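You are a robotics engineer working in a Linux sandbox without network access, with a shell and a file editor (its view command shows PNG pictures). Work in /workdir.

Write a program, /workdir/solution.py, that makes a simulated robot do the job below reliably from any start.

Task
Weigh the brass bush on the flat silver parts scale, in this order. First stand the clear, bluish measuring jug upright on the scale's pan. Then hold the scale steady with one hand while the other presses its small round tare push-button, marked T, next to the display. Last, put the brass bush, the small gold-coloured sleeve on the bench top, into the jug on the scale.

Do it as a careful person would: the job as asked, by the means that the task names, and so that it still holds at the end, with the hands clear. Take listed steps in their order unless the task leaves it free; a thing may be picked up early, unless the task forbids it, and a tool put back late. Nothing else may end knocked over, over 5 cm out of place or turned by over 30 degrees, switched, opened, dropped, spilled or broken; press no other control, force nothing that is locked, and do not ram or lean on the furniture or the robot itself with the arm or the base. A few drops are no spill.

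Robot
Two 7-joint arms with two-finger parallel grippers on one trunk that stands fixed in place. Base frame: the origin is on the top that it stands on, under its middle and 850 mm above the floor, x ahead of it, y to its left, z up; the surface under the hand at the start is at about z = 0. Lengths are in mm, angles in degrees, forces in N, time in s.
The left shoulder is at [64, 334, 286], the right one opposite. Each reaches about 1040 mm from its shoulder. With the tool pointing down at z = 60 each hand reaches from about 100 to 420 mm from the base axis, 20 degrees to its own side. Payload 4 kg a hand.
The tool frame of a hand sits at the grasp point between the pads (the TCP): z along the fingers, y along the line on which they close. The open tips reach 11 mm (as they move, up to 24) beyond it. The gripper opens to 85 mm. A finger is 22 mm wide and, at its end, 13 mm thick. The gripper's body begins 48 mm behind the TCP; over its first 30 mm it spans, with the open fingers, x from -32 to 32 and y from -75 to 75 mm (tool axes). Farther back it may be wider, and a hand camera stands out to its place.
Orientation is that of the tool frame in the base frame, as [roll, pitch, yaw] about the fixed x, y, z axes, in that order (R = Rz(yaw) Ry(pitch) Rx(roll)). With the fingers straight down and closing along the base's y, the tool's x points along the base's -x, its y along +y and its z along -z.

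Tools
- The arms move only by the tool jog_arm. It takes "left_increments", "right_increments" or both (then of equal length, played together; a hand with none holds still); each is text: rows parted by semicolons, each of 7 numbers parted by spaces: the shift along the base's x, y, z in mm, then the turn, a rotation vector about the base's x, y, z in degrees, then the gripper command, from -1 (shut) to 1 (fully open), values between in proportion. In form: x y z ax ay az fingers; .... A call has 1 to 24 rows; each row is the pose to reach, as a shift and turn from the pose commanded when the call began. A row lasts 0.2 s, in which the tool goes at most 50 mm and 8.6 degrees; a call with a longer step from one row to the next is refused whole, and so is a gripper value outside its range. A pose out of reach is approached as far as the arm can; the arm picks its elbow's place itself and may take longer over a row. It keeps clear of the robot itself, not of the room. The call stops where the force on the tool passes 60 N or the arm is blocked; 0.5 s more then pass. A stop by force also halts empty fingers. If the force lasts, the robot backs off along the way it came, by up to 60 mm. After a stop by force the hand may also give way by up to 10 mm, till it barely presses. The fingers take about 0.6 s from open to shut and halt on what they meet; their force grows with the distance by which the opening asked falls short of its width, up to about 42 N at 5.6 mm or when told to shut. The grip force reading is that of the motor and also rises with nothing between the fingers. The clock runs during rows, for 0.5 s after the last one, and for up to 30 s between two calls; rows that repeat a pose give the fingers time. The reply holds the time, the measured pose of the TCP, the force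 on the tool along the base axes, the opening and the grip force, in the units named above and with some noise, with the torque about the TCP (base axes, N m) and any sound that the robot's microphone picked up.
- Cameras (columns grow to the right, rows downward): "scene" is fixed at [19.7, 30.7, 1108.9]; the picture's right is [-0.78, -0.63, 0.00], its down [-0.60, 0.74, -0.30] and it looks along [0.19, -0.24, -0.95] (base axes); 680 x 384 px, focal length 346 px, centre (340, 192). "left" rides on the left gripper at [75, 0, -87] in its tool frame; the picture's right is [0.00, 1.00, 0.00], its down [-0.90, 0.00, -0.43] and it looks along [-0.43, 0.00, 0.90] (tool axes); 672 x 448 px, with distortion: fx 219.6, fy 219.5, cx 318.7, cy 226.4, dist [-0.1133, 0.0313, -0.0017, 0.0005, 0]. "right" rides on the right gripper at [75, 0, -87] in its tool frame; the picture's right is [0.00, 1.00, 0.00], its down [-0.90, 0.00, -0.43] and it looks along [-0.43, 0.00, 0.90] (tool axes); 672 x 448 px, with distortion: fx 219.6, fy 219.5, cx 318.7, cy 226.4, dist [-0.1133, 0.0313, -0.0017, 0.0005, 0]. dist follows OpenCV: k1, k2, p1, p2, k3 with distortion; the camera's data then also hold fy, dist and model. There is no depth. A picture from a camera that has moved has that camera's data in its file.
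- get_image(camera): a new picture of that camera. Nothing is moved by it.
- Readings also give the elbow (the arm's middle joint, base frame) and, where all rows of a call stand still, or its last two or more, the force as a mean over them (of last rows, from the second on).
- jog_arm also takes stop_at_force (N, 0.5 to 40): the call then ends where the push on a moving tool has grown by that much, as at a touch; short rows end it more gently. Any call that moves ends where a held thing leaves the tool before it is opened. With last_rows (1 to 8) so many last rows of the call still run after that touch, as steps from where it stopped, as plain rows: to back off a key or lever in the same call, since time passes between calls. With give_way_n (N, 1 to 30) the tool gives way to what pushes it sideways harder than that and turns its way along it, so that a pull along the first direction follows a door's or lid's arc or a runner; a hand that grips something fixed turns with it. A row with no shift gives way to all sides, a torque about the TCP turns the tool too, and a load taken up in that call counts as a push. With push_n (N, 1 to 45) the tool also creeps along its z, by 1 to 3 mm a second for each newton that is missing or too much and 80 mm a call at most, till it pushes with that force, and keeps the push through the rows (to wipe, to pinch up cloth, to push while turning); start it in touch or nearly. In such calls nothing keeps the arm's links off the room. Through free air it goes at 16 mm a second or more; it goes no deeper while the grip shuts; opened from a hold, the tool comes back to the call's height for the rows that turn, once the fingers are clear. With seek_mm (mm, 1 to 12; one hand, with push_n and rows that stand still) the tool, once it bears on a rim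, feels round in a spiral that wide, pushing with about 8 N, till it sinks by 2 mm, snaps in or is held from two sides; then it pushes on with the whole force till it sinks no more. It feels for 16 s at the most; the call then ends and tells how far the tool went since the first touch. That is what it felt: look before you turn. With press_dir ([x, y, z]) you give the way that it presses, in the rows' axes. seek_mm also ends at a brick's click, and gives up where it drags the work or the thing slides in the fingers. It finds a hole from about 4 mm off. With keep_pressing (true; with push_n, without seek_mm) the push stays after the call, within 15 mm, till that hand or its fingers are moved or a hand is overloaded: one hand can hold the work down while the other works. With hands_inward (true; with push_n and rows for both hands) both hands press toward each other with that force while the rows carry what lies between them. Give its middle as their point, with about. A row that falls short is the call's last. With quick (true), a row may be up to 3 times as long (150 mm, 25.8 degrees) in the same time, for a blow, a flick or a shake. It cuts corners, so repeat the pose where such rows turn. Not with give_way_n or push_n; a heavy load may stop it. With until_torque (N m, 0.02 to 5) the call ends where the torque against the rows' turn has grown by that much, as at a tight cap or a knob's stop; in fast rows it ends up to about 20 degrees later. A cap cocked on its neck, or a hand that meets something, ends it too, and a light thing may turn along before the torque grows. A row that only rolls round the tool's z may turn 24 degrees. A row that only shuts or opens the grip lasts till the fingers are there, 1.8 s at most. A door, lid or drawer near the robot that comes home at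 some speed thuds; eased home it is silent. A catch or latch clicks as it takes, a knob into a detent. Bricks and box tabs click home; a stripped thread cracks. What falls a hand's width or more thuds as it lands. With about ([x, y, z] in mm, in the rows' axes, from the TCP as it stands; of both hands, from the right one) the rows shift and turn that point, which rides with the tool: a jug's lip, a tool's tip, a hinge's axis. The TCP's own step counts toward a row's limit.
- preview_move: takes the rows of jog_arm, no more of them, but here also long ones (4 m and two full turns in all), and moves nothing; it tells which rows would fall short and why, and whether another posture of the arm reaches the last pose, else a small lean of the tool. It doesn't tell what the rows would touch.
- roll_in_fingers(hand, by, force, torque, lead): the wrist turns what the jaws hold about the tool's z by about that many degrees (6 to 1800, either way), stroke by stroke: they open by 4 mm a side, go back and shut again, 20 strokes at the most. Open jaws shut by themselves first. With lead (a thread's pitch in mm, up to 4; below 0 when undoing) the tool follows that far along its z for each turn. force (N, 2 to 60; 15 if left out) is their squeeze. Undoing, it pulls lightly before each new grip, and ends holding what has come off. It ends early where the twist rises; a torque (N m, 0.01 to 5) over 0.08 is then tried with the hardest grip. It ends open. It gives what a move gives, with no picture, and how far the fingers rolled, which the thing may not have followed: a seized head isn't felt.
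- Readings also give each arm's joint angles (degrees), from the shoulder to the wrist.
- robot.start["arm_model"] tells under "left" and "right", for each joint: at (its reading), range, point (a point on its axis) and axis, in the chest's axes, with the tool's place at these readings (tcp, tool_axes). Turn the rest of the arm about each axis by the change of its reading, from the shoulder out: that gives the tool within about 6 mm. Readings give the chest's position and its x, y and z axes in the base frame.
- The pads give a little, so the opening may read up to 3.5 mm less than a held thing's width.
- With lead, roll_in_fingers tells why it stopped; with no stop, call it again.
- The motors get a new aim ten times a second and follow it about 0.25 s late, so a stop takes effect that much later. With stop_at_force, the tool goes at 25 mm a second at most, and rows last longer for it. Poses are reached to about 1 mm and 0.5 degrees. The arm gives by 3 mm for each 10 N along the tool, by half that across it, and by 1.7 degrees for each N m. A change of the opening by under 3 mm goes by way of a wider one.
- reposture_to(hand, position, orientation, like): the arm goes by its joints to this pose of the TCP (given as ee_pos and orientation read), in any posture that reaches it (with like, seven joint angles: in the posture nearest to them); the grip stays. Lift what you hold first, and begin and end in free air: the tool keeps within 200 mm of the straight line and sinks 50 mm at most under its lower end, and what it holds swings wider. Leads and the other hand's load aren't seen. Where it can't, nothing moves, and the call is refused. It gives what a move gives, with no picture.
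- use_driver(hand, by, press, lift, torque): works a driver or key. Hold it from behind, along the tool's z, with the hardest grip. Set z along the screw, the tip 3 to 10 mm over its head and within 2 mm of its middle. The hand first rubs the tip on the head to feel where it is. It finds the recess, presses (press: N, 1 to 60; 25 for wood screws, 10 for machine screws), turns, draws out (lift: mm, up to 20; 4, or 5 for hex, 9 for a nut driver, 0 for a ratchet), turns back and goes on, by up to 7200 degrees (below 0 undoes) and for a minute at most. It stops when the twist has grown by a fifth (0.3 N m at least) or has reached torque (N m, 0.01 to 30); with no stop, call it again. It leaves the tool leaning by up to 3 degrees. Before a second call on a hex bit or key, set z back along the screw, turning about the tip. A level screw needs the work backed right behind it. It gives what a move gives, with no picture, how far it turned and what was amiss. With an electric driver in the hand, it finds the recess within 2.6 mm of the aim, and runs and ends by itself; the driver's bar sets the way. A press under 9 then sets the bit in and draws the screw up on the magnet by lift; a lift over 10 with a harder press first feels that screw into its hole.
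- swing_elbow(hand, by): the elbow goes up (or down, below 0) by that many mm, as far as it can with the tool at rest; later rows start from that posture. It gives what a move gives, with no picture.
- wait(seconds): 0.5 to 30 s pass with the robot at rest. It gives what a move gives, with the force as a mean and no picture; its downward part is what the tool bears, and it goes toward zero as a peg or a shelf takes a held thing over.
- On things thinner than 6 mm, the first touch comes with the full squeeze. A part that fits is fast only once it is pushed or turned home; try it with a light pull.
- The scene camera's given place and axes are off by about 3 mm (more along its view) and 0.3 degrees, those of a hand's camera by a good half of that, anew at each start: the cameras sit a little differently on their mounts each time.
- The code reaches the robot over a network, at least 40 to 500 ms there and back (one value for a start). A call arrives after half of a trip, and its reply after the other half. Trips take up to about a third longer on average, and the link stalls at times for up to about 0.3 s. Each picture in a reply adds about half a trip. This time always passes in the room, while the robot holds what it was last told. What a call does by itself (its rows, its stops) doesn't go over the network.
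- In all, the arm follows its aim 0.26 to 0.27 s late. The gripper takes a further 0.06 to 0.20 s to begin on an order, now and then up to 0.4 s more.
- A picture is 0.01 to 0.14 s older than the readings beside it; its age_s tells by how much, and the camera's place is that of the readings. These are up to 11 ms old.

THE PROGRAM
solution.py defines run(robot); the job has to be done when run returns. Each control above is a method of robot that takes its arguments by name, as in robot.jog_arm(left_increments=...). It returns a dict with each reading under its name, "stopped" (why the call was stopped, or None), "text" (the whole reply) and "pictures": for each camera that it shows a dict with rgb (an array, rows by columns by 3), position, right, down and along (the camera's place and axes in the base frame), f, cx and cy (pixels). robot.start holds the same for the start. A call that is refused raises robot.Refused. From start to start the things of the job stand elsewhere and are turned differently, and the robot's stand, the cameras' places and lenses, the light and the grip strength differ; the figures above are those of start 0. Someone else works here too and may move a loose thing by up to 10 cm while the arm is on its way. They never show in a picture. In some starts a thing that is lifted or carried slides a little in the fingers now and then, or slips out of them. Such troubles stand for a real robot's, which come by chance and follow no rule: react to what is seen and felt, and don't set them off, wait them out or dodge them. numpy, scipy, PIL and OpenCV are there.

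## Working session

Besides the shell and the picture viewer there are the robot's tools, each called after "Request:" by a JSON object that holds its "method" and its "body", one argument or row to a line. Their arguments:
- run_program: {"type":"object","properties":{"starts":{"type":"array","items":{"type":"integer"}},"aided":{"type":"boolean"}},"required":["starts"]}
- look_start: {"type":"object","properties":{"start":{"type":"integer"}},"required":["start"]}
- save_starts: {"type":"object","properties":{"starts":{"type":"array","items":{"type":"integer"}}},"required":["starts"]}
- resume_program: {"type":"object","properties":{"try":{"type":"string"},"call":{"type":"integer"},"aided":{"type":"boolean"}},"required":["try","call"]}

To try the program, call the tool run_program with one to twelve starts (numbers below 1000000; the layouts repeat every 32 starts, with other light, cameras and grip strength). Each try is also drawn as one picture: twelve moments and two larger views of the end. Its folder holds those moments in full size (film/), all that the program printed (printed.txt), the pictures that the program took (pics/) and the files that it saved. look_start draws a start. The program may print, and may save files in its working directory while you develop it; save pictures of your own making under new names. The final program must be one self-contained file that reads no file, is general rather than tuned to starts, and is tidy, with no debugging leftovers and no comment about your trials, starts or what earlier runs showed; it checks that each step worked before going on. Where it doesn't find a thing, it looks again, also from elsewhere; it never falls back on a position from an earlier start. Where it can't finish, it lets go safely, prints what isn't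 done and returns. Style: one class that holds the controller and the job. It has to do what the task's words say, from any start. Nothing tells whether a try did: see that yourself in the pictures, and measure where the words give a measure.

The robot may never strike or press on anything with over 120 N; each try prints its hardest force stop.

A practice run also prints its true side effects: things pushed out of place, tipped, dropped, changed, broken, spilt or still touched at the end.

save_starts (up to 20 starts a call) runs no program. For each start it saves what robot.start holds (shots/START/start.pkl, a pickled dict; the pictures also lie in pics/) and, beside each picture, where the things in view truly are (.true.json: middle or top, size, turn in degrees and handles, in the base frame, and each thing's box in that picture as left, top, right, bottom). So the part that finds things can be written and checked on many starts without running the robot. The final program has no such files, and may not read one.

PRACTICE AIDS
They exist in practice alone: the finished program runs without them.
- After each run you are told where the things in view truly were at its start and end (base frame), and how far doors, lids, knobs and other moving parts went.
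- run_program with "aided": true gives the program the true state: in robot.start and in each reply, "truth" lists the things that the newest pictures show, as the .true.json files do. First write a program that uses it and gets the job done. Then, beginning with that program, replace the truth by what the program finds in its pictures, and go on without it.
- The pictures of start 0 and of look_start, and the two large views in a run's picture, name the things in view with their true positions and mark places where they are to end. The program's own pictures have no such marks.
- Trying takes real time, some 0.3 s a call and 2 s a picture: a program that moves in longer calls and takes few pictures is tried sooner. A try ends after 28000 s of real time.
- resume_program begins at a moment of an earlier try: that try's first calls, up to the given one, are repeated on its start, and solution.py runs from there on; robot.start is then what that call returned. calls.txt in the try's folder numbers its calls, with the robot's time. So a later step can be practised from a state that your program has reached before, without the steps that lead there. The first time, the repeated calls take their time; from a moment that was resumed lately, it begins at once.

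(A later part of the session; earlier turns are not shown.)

View /workdir/dev/sheet0.png

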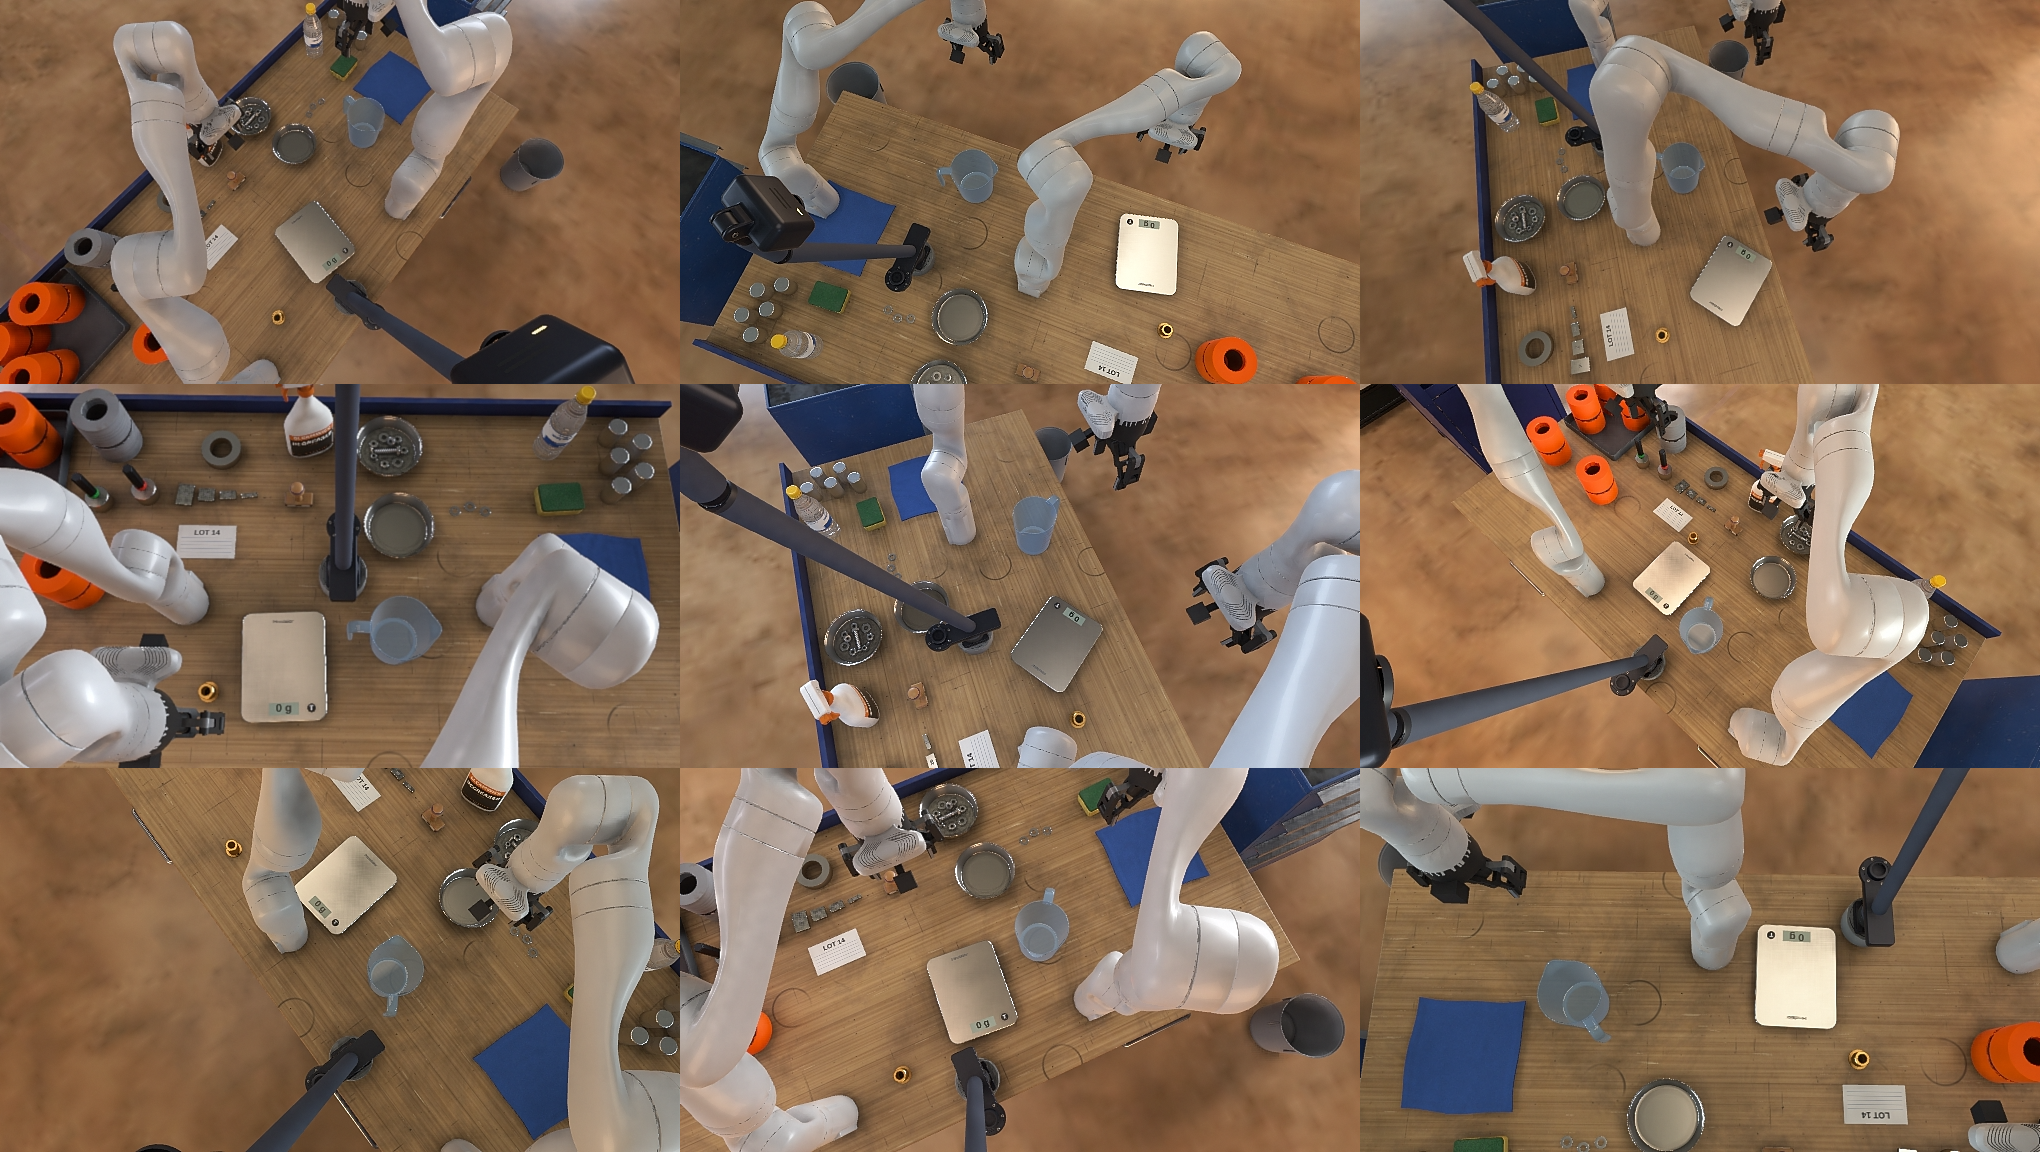

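View /workdir/dev/sheet1.png

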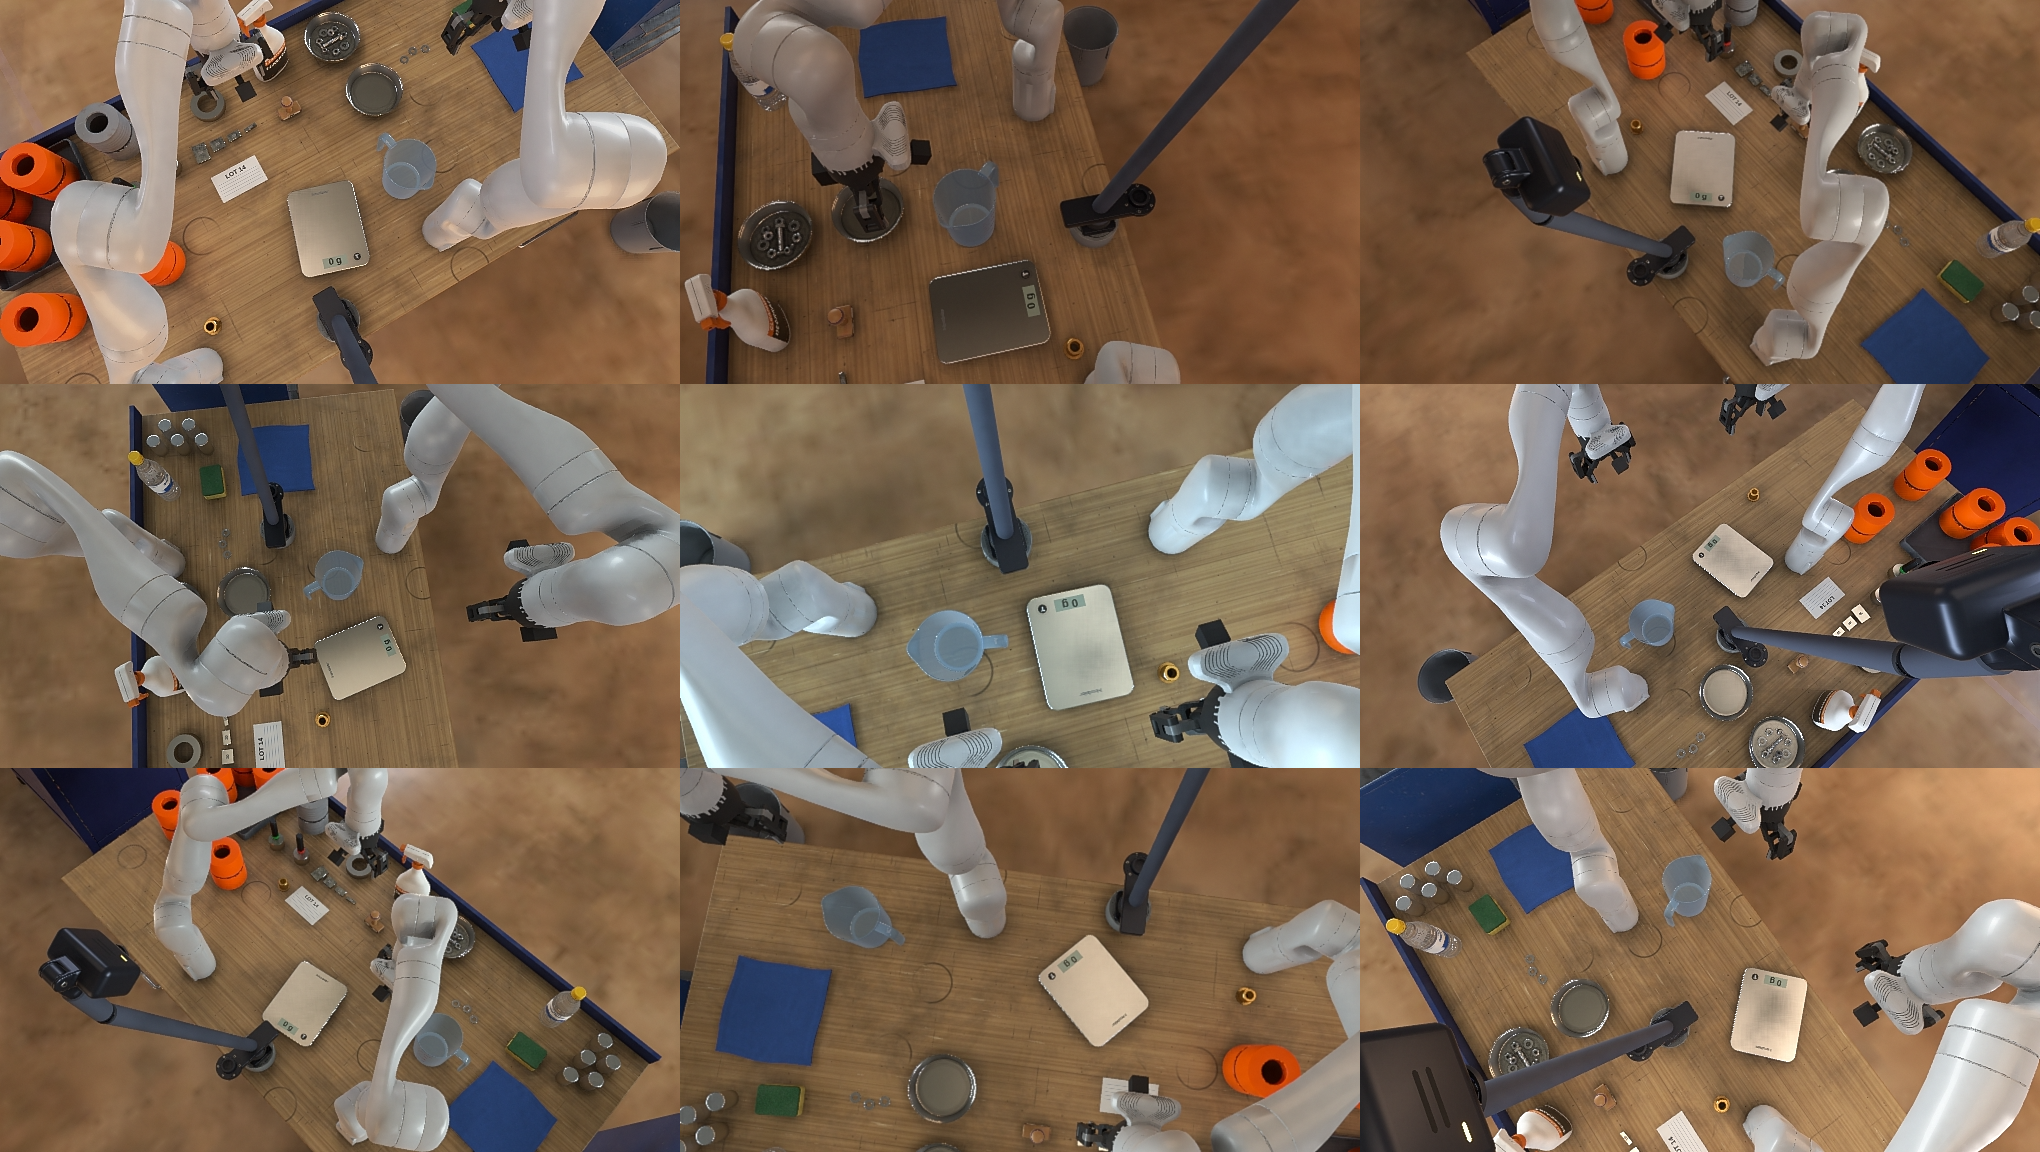

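View /workdir/dev/sheet2.png

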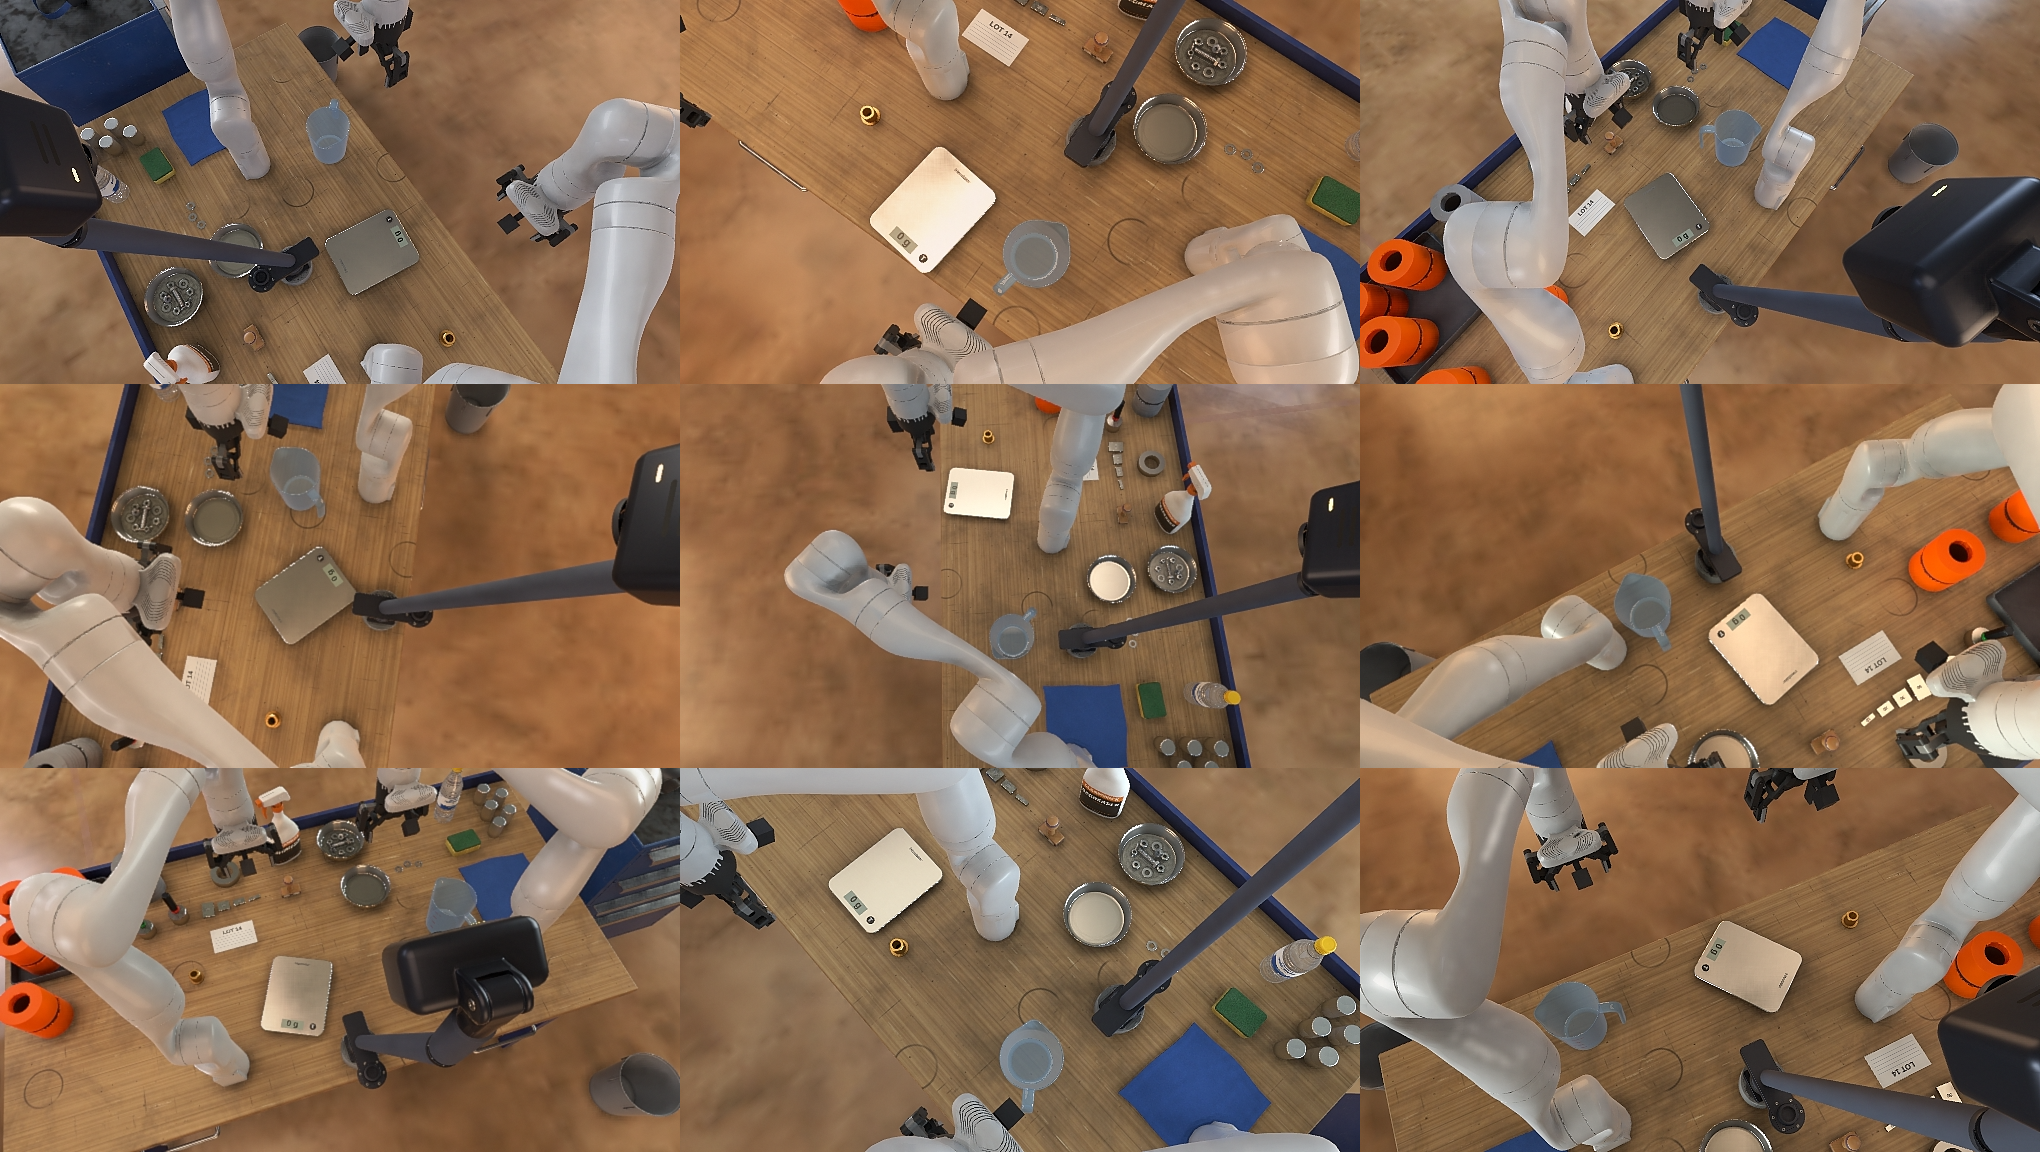

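View /workdir/dev/sheet3.png

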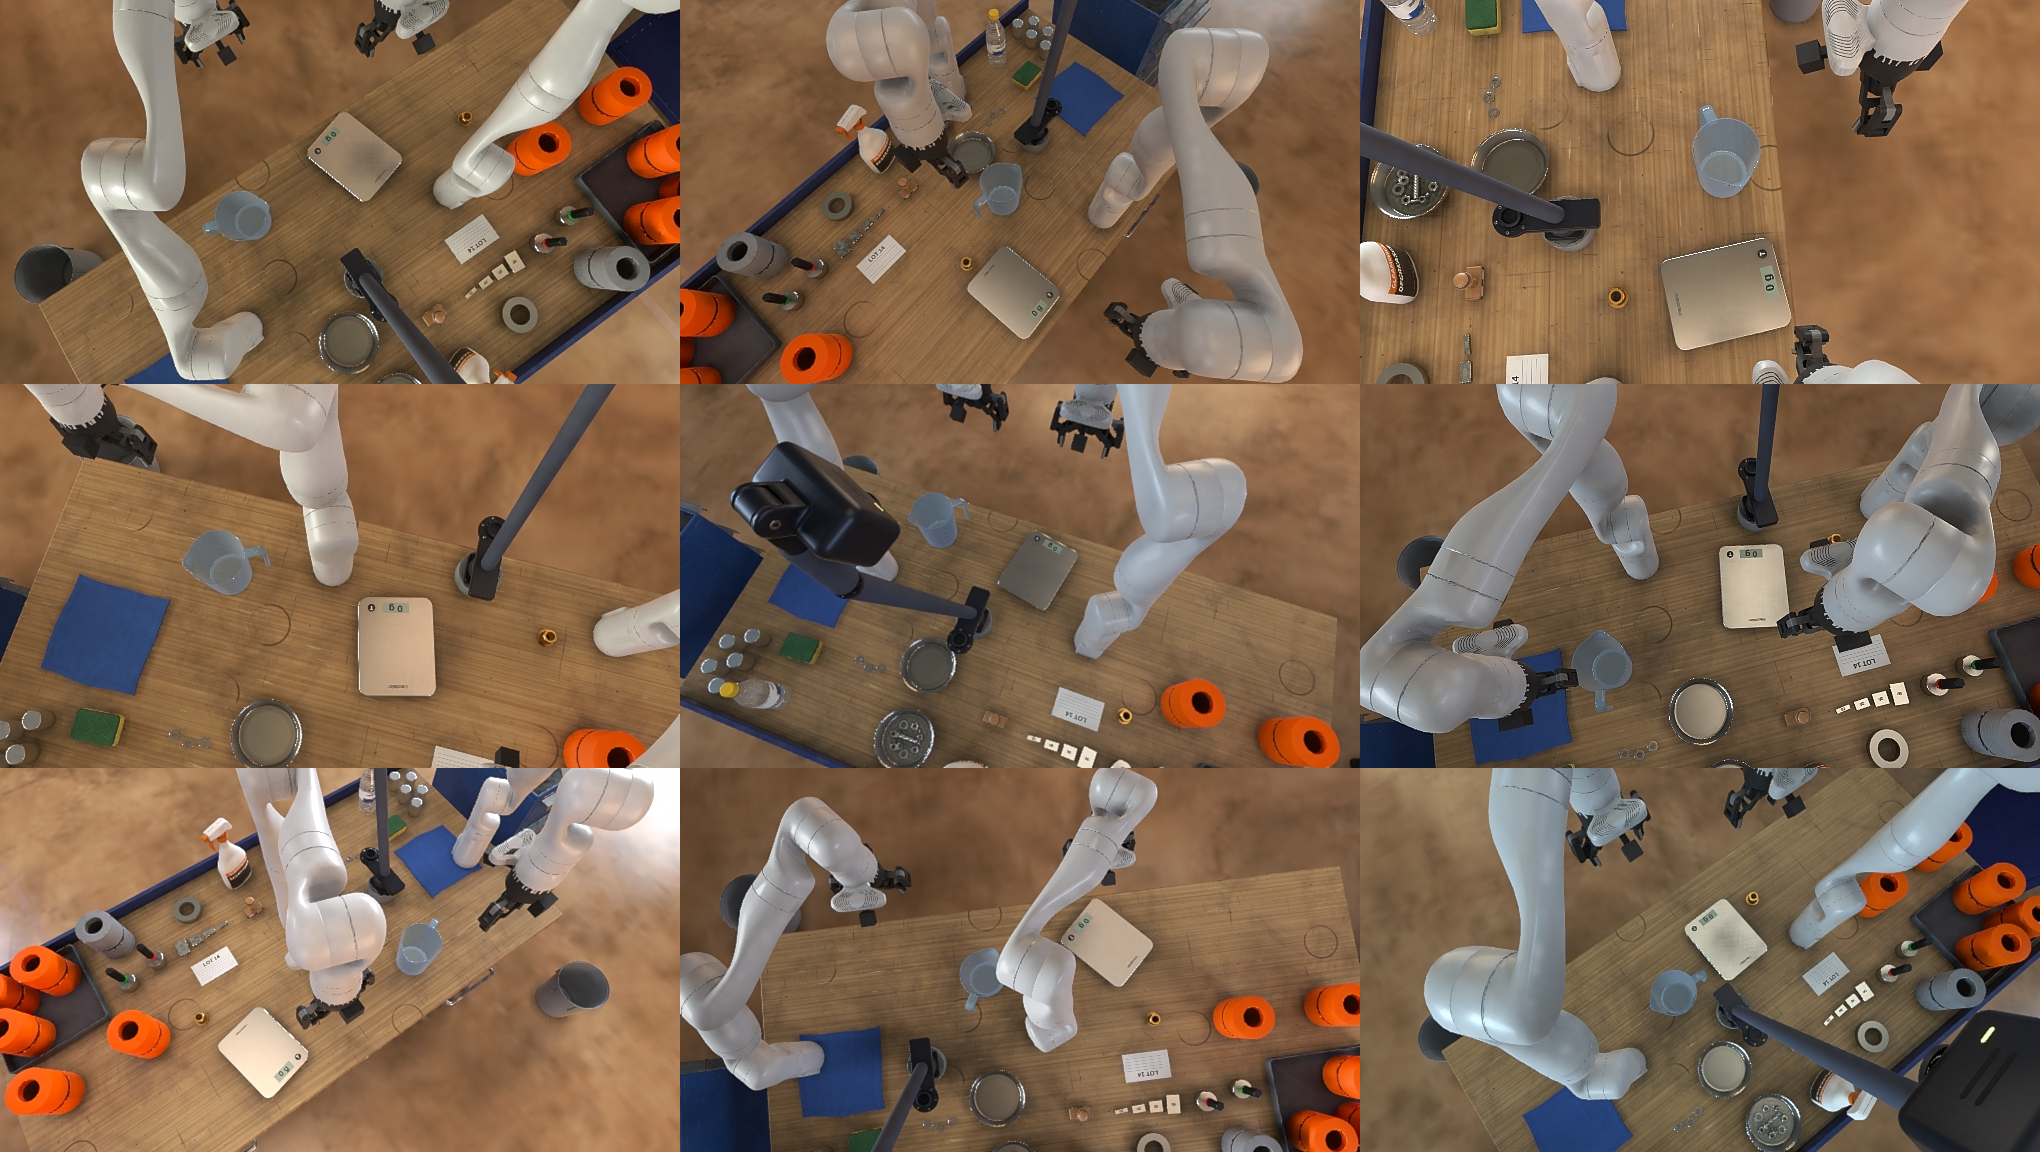

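```bash
cd /workdir; cat > solution.py <<'E'
import numpy as np, time
def run(robot):
    def show(tag, r):
        print('==',tag); print(r['text'])
    print([m for m in dir(robot) if not m.startswith('_')])
    r=robot.preview_move(left_increments='0 0 -100 0 0 0 1; -200 100 -200 0 0 0 1; 600 0 -200 0 0 0 1'); print(r.keys()); show('prev',r)
    def go(hand,p,o,like=None):
        t=time.time()
        try:
            kw=dict(hand=hand,position=list(p),orientation=list(o))
            if like is not None: kw['like']=like
            r=robot.reposture_to(**kw); show(f'rep {hand} {p} {o} {time.time()-t:.1f}',r)
        except robot.Refused as e: print('REFUSED',p,o,e)
    go('left',(170,-63,120),(180,0,0))
    r=robot.get_image(camera='left'); print(r.keys()); print(r['text'])
    go('left',(130,-80,60),(180,0,0))
    robot.get_image(camera='left')
    go('left',(350,200,300),(180,0,180))
    go('right',(340,-458,200),(180,0,180))
    robot.get_image(camera='right')
    go('right',(400,-330,150),(120,0,180))
    robot.get_image(camera='right')
    go('right',(400,-330,350),(180,0,180))
    go('right',(150,150,90),(180,0,-90))
    robot.get_image(camera='right')
    r=robot.jog_arm(right_increments='0 0 20 0 0 0 1;0 0 40 0 0 0 1'); show('jog',r); print(r.keys(), r['pictures'].keys())
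    robot.get_image(camera='scene')
E
```

```text
(no output)
```

Request:
{"method": "run_program", "body": {
  "starts": [0],
  "aided": true
}}

```text
start 0: the program ran to its end; ended at 45 s after 15 calls; force stops 0; side effects: jug tipped; picture: runs/003_start0/film.png
truly, at the start (base frame, mm): measuring jug middle [323.0, -461.0, 73.0], turned -11.0 degrees; parts scale pan top [213.0, -67.0, 18.0], turned -101.0 degrees; parts scale middle [195.0, -63.0, 9.0], turned -101.0 degrees; parts scale tare button middle [100.0, -100.0, 19.0], slid to -0.0 (shut 0.0, open 2.0); brass bush middle [131.0, 180.0, 16.0], turned 55.0 degrees; jug top [309.0, -458.0, 4.0], turned -11.0 degrees; spray degreaser trigger middle [657.0, -36.0, 225.0], turned to -0.0 degrees (shut 0.0, open 20.0); spray degreaser middle [670.0, -70.0, 135.0], turned -70.0 degrees; rubber stamp middle [530.0, -50.0, 39.0], turned -90.0 degrees; lid middle [670.0, -620.0, 210.0], turned -90.0 degrees; ten millimetre gauge block middle [540.0, 61.0, 5.0], turned -83.0 degrees; steel parts dish middle [460.0, -270.0, 21.0], turned -90.0 degrees; wing nut middle [634.0, -218.0, 24.0], turned -157.0 degrees; twenty millimetre gauge block middle [540.0, 109.0, 5.0], turned -87.0 degrees; nut middle [615.0, -242.0, 18.0], turned -121.0 degrees; washer middle [510.0, -468.0, 1.0], turned -90.0 degrees
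truly, at the end (base frame, mm): measuring jug middle [390.0, -393.0, 66.0], turned -28.0 degrees; parts scale pan top [213.0, -67.0, 18.0], turned -101.0 degrees; parts scale middle [195.0, -63.0, 9.0], turned -101.0 degrees; parts scale tare button middle [100.0, -100.0, 19.0], slid to -0.0 (shut 0.0, open 2.0); brass bush middle [131.0, 180.0, 16.0], turned 55.0 degrees; inspection card middle [430.0, 150.0, 1.0], turned -90.0 degrees; orange blank middle [330.0, 410.0, 69.0], turned 30.0 degrees; red plug gauge middle [540.0, 290.0, 64.0], turned -90.0 degrees; fifty millimetre gauge block middle [540.0, 205.0, 5.0], turned -95.0 degrees; thirty millimetre gauge block middle [540.0, 157.0, 5.0], turned -91.0 degrees; twenty millimetre gauge block middle [540.0, 109.0, 5.0], turned -87.0 degrees; green plug gauge middle [520.0, 390.0, 64.0], turned -90.0 degrees; ten millimetre gauge block middle [540.0, 61.0, 5.0], turned -83.0 degrees; spray degreaser trigger middle [657.0, -36.0, 225.0], turned to -0.0 degrees (shut 0.0, open 20.0); rubber stamp middle [530.0, -50.0, 39.0], turned -90.0 degrees; steel setting ring middle [650.0, 130.0, 11.0], turned -90.0 degrees
truly, parts that move: parts scale tare button slides from 0 (shut) to 2 (open) mm: -0 at the start, -0 to -0 on the way, -0 at the end; spray degreaser trigger turns from 0 (shut) to 20 (open) degrees: -0 at the start, -0 to -0 on the way, -0 at the end
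t angles: [131.8, -30.3, 77.0, 107.2, 29.9, 81.3, 118.4]
left_elbow: [205.7, 479.2, 651.8]
right_ee_pos: [400.2, -329.8, 349.6]
right_orientation: [-179.9, -0.2, 180.0]
right_contact_force: [-0.3, -0.1, -0.5]
right_wrist_torque: [-0.04, 0.0, -0.01]
right_gripper_width: 85.5
right_grip_force: 0.1
right_joint angles: [-119.9, -33.8, -75.6, 92.9, -32.5, 95.7, -136.5]
right_elbow: [168.3, -117.9, 630.1]
chest position: [-0.2, 0.0, 285.7]
chest axes: [[1.0, 0.0, 0.0], [0.0, 1.0, 0.0], [0.0, 0.0, 1.0]]
== rep right (150, 150, 90) (180, 0, -90) 30.0
t: 43.2
left_ee_pos: [349.8, 200.0, 300.0]
left_orientation: [-179.8, 0.1, -179.9]
left_contact_force: [-0.1, 0.7, -0.5]
left_wrist_torque: [0.0, 0.0, 0.01]
left_gripper_width: 85.4
left_grip_force: 0.1
left_joint angles: [131.8, -30.3, 77.0, 107.2, 29.9, 81.4, 118.4]
left_elbow: [205.7, 479.2, 651.8]
right_ee_pos: [149.9, 150.0, 90.1]
right_orientation: [179.7, 0.1, -90.2]
right_contact_force: [-0.6, 0.7, 0.1]
right_wrist_torque: [0.03, -0.03, 0.02]
right_gripper_width: 85.5
right_grip_force: 0.1
right_joint angles: [104.0, 43.1, 40.6, 96.4, -34.0, 53.5, -140.4]
right_elbow: [-6.4, -44.9, 589.5]
chest position: [-0.2, 0.0, 285.7]
chest axes: [[1.0, 0.0, 0.0], [0.0, 1.0, 0.0], [0.0, 0.0, 1.0]]
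== jog
t: 44.5
left_ee_pos: [349.8, 200.0, 300.0]
left_orientation: [-179.8, 0.1, -179.9]
left_contact_force: [0.1, -0.3, -0.7]
left_wrist_torque: [-0.01, 0.02, -0.01]
left_gripper_width: 85.4
left_grip_force: 0.0
left_joint angles: [131.8, -30.4, 77.0, 107.2, 29.9, 81.4, 118.4]
left_elbow: [205.7, 479.2, 651.8]
right_ee_pos: [149.4, 149.3, 131.1]
right_orientation: [180.0, 0.0, -89.8]
right_contact_force: [-0.1, 0.0, 0.3]
right_wrist_torque: [0.02, 0.03, 0.01]
right_gripper_width: 85.5
right_grip_force: 0.1
right_joint angles: [105.7, 39.5, 42.8, 94.2, -30.5, 58.5, -142.8]
right_elbow: [-4.9, -66.8, 608.5]
right joints allow a turn about the tool's z of: [40.0, -360.0]
chest position: [-0.2, 0.0, 285.7]
chest axes: [[1.0, 0.0, 0.0], [0.0, 1.0, 0.0], [0.0, 0.0, 1.0]]
dict_keys(['stopped', 'text', 't', 'left_ee_pos', 'left_orientation', 'left_contact_force', 'left_wrist_torque', 'left_gripper_width', 'left_grip_force', 'left_joint angles', 'left_elbow', 'right_ee_pos', 'right_orientation', 'right_contact_force', 'right_wrist_torque', 'right_gripper_width', 'right_grip_force', 'right_joint angles', 'right_elbow', "right joints allow a turn about the tool's z of", 'chest position', 'chest axes', 'truth', 'pictures']) dict_keys([])
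```

```bash
cd /workdir; ls -R runs/003_start0 | head -60; cat runs/003_start0/calls.txt; grep -v -E "chest|torque|grip_force|contact_force|width" runs/003_start0/printed.txt | cut -c1-400 | head -120
```

```text
runs/003_start0:
calls.txt
film
film.png
pics
printed.txt
solution.py

runs/003_start0/film:
00_0s.png
01_10s.png
02_10s.png
03_21s.png
04_27s.png
05_27s.png
06_32s.png
07_32s.png
08_43s.png
09_45s.png
10_45s.png
11_45s.png

runs/003_start0/pics:
000_left.json
000_left.png
000_right.json
000_right.png
000_scene.json
000_scene.png
004_left.json
004_left.png
006_left.json
006_left.png
010_right.json
010_right.png
013_right.json
013_right.png
018_right.json
018_right.png
020_scene.json
020_scene.png
1 0.2 s preview_move
2 10.0 s reposture_to
3 10.2 s get_image
4 11.5 s reposture_to
5 11.7 s get_image
6 20.9 s reposture_to
7 23.7 s reposture_to
8 23.8 s get_image
9 26.9 s reposture_to
10 27.1 s get_image
11 32.4 s reposture_to
12 43.2 s reposture_to
13 43.3 s get_image
14 44.5 s jog_arm
15 44.6 s get_image
['Refused', 'start']
dict_keys(['stopped', 'text', 'left hand would fall short', 'truth', 'pictures'])
== prev
left hand would fall short: row 3 (row 3: joint 4 at its end (1 is at the shoulder); short by 387.0 mm and 0.0 degrees; no clear posture reaches the last pose from here)
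== rep left (170, -63, 120) (180, 0, 0) 8.3
t: 10.0
left_ee_pos: [169.7, -63.0, 119.8]
left_orientation: [-179.9, 0.1, 0.1]
left_joint angles: [105.0, 32.5, 44.5, 110.7, -30.1, 49.1, -44.7]
left_elbow: [8.2, 106.3, 639.0]
right_ee_pos: [371.5, -475.9, 404.4]
right_orientation: [180.0, 0.0, 180.0]
right_joint angles: [-0.4, 3.7, 27.3, 85.1, -1.7, 91.6, -152.4]
right_elbow: [86.7, -337.1, 702.4]
dict_keys(['stopped', 'text', 'taken', 'truth', 'pictures'])
taken
== rep left (130, -80, 60) (180, 0, 0) 1.6
t: 11.5
left_ee_pos: [130.1, -80.3, 59.8]
left_orientation: [-179.9, 0.1, 0.1]
left_joint angles: [105.5, 39.1, 37.2, 112.1, -35.7, 40.9, -46.5]
left_elbow: [-5.4, 67.7, 609.6]
right_ee_pos: [371.4, -475.9, 404.5]
right_orientation: [180.0, 0.0, 180.0]
right_joint angles: [-0.4, 3.7, 27.3, 85.1, -1.7, 91.6, -152.4]
right_elbow: [86.7, -337.1, 702.4]
== rep left (350, 200, 300) (180, 0, 180) 8.8
t: 20.9
left_ee_pos: [349.8, 200.1, 299.9]
left_orientation: [-179.8, 0.1, -179.9]
left_joint angles: [131.7, -30.4, 77.0, 107.2, 29.9, 81.4, 118.4]
left_elbow: [205.7, 479.2, 651.8]
right_ee_pos: [371.5, -475.9, 404.4]
right_orientation: [180.0, 0.0, 180.0]
right_joint angles: [-0.4, 3.7, 27.3, 85.1, -1.7, 91.6, -152.4]
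right_elbow: [86.7, -337.1, 702.4]
== rep right (340, -458, 200) (180, 0, 180) 3.4
t: 23.7
left_ee_pos: [349.8, 200.0, 300.0]
left_orientation: [-179.8, 0.1, -179.9]
left_joint angles: [131.8, -30.3, 77.0, 107.2, 29.9, 81.4, 118.4]
left_elbow: [205.7, 479.2, 651.8]
right_ee_pos: [340.1, -457.5, 200.0]
right_orientation: [-179.9, -0.2, 179.9]
right_joint angles: [26.0, 11.6, 59.5, 121.0, -12.2, 53.8, -139.8]
right_elbow: [144.0, -298.5, 695.3]
== rep right (400, -330, 150) (120, 0, 180) 3.3
t: 26.9
left_ee_pos: [349.8, 200.0, 300.0]
left_orientation: [-179.8, 0.1, -179.9]
left_joint angles: [131.8, -30.4, 77.0, 107.2, 29.9, 81.4, 118.4]
left_elbow: [205.7, 479.2, 651.8]
right_ee_pos: [401.9, -330.4, 153.5]
right_orientation: [121.1, 0.0, -179.9]
right_joint angles: [-19.9, 45.4, 26.7, 110.1, -52.4, 90.4, -100.3]
right_elbow: [340.5, -439.9, 578.9]
== rep right (400, -330, 350) (180, 0, 180) 5.6
t: 32.4
left_ee_pos: [349.8, 200.0, 300.0]
left_orientation: [-179.8, 0.1, -179.9]
left_joint angles: [131.8, -30.3, 77.0, 107.2, 29.9, 81.3, 118.4]
left_elbow: [205.7, 479.2, 651.8]
right_ee_pos: [400.2, -329.8, 349.6]
right_orientation: [-179.9, -0.2, 180.0]
right_joint angles: [-119.9, -33.8, -75.6, 92.9, -32.5, 95.7, -136.5]
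right_elbow: [168.3, -117.9, 630.1]
== rep right (150, 150, 90) (180, 0, -90) 30.0
t: 43.2
left_ee_pos: [349.8, 200.0, 300.0]
left_orientation: [-179.8, 0.1, -179.9]
left_joint angles: [131.8, -30.3, 77.0, 107.2, 29.9, 81.4, 118.4]
left_elbow: [205.7, 479.2, 651.8]
right_ee_pos: [149.9, 150.0, 90.1]
right_orientation: [179.7, 0.1, -90.2]
right_joint angles: [104.0, 43.1, 40.6, 96.4, -34.0, 53.5, -140.4]
right_elbow: [-6.4, -44.9, 589.5]
== jog
t: 44.5
left_ee_pos: [349.8, 200.0, 300.0]
left_orientation: [-179.8, 0.1, -179.9]
left_joint angles: [131.8, -30.4, 77.0, 107.2, 29.9, 81.4, 118.4]
left_elbow: [205.7, 479.2, 651.8]
right_ee_pos: [149.4, 149.3, 131.1]
right_orientation: [180.0, 0.0, -89.8]
right_joint angles: [105.7, 39.5, 42.8, 94.2, -30.5, 58.5, -142.8]
right_elbow: [-4.9, -66.8, 608.5]
right joints allow a turn about the tool's z of: [40.0, -360.0]
```

View /workdir/runs/003_start0/film.png

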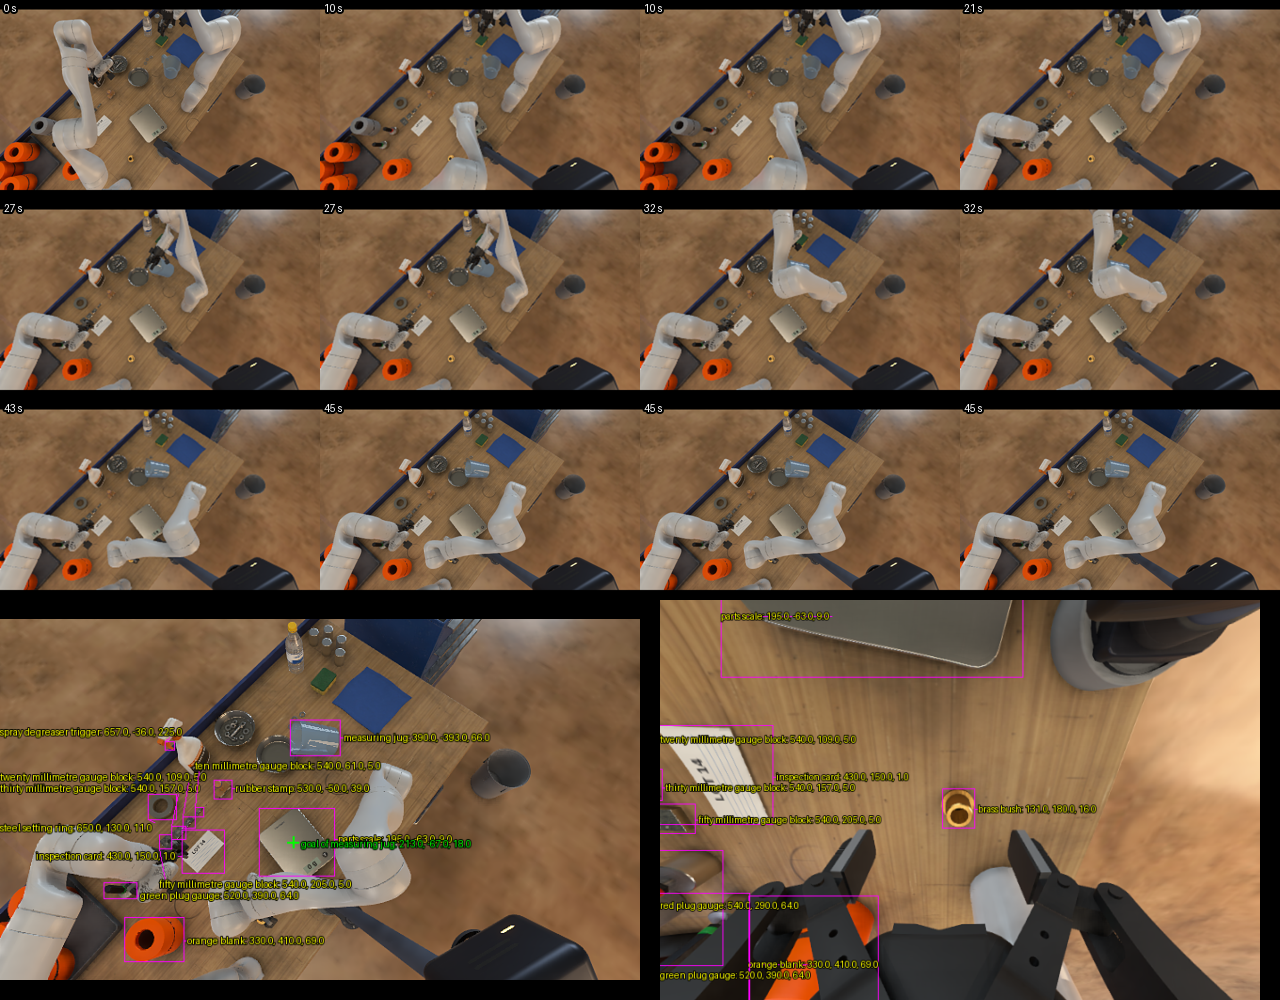

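```bash
cd /workdir; python3 - <<'E'
from PIL import Image
im=Image.new('RGB',(672*2,448*2))
for i,n in enumerate(['004_left','006_left','010_right','018_right']):
    im.paste(Image.open(f'runs/003_start0/pics/{n}.png'),((i%2)*672,(i//2)*448))
im.resize((2016,1344),Image.BICUBIC).save('dev/a.png')
E
```

```text
(no output)
```

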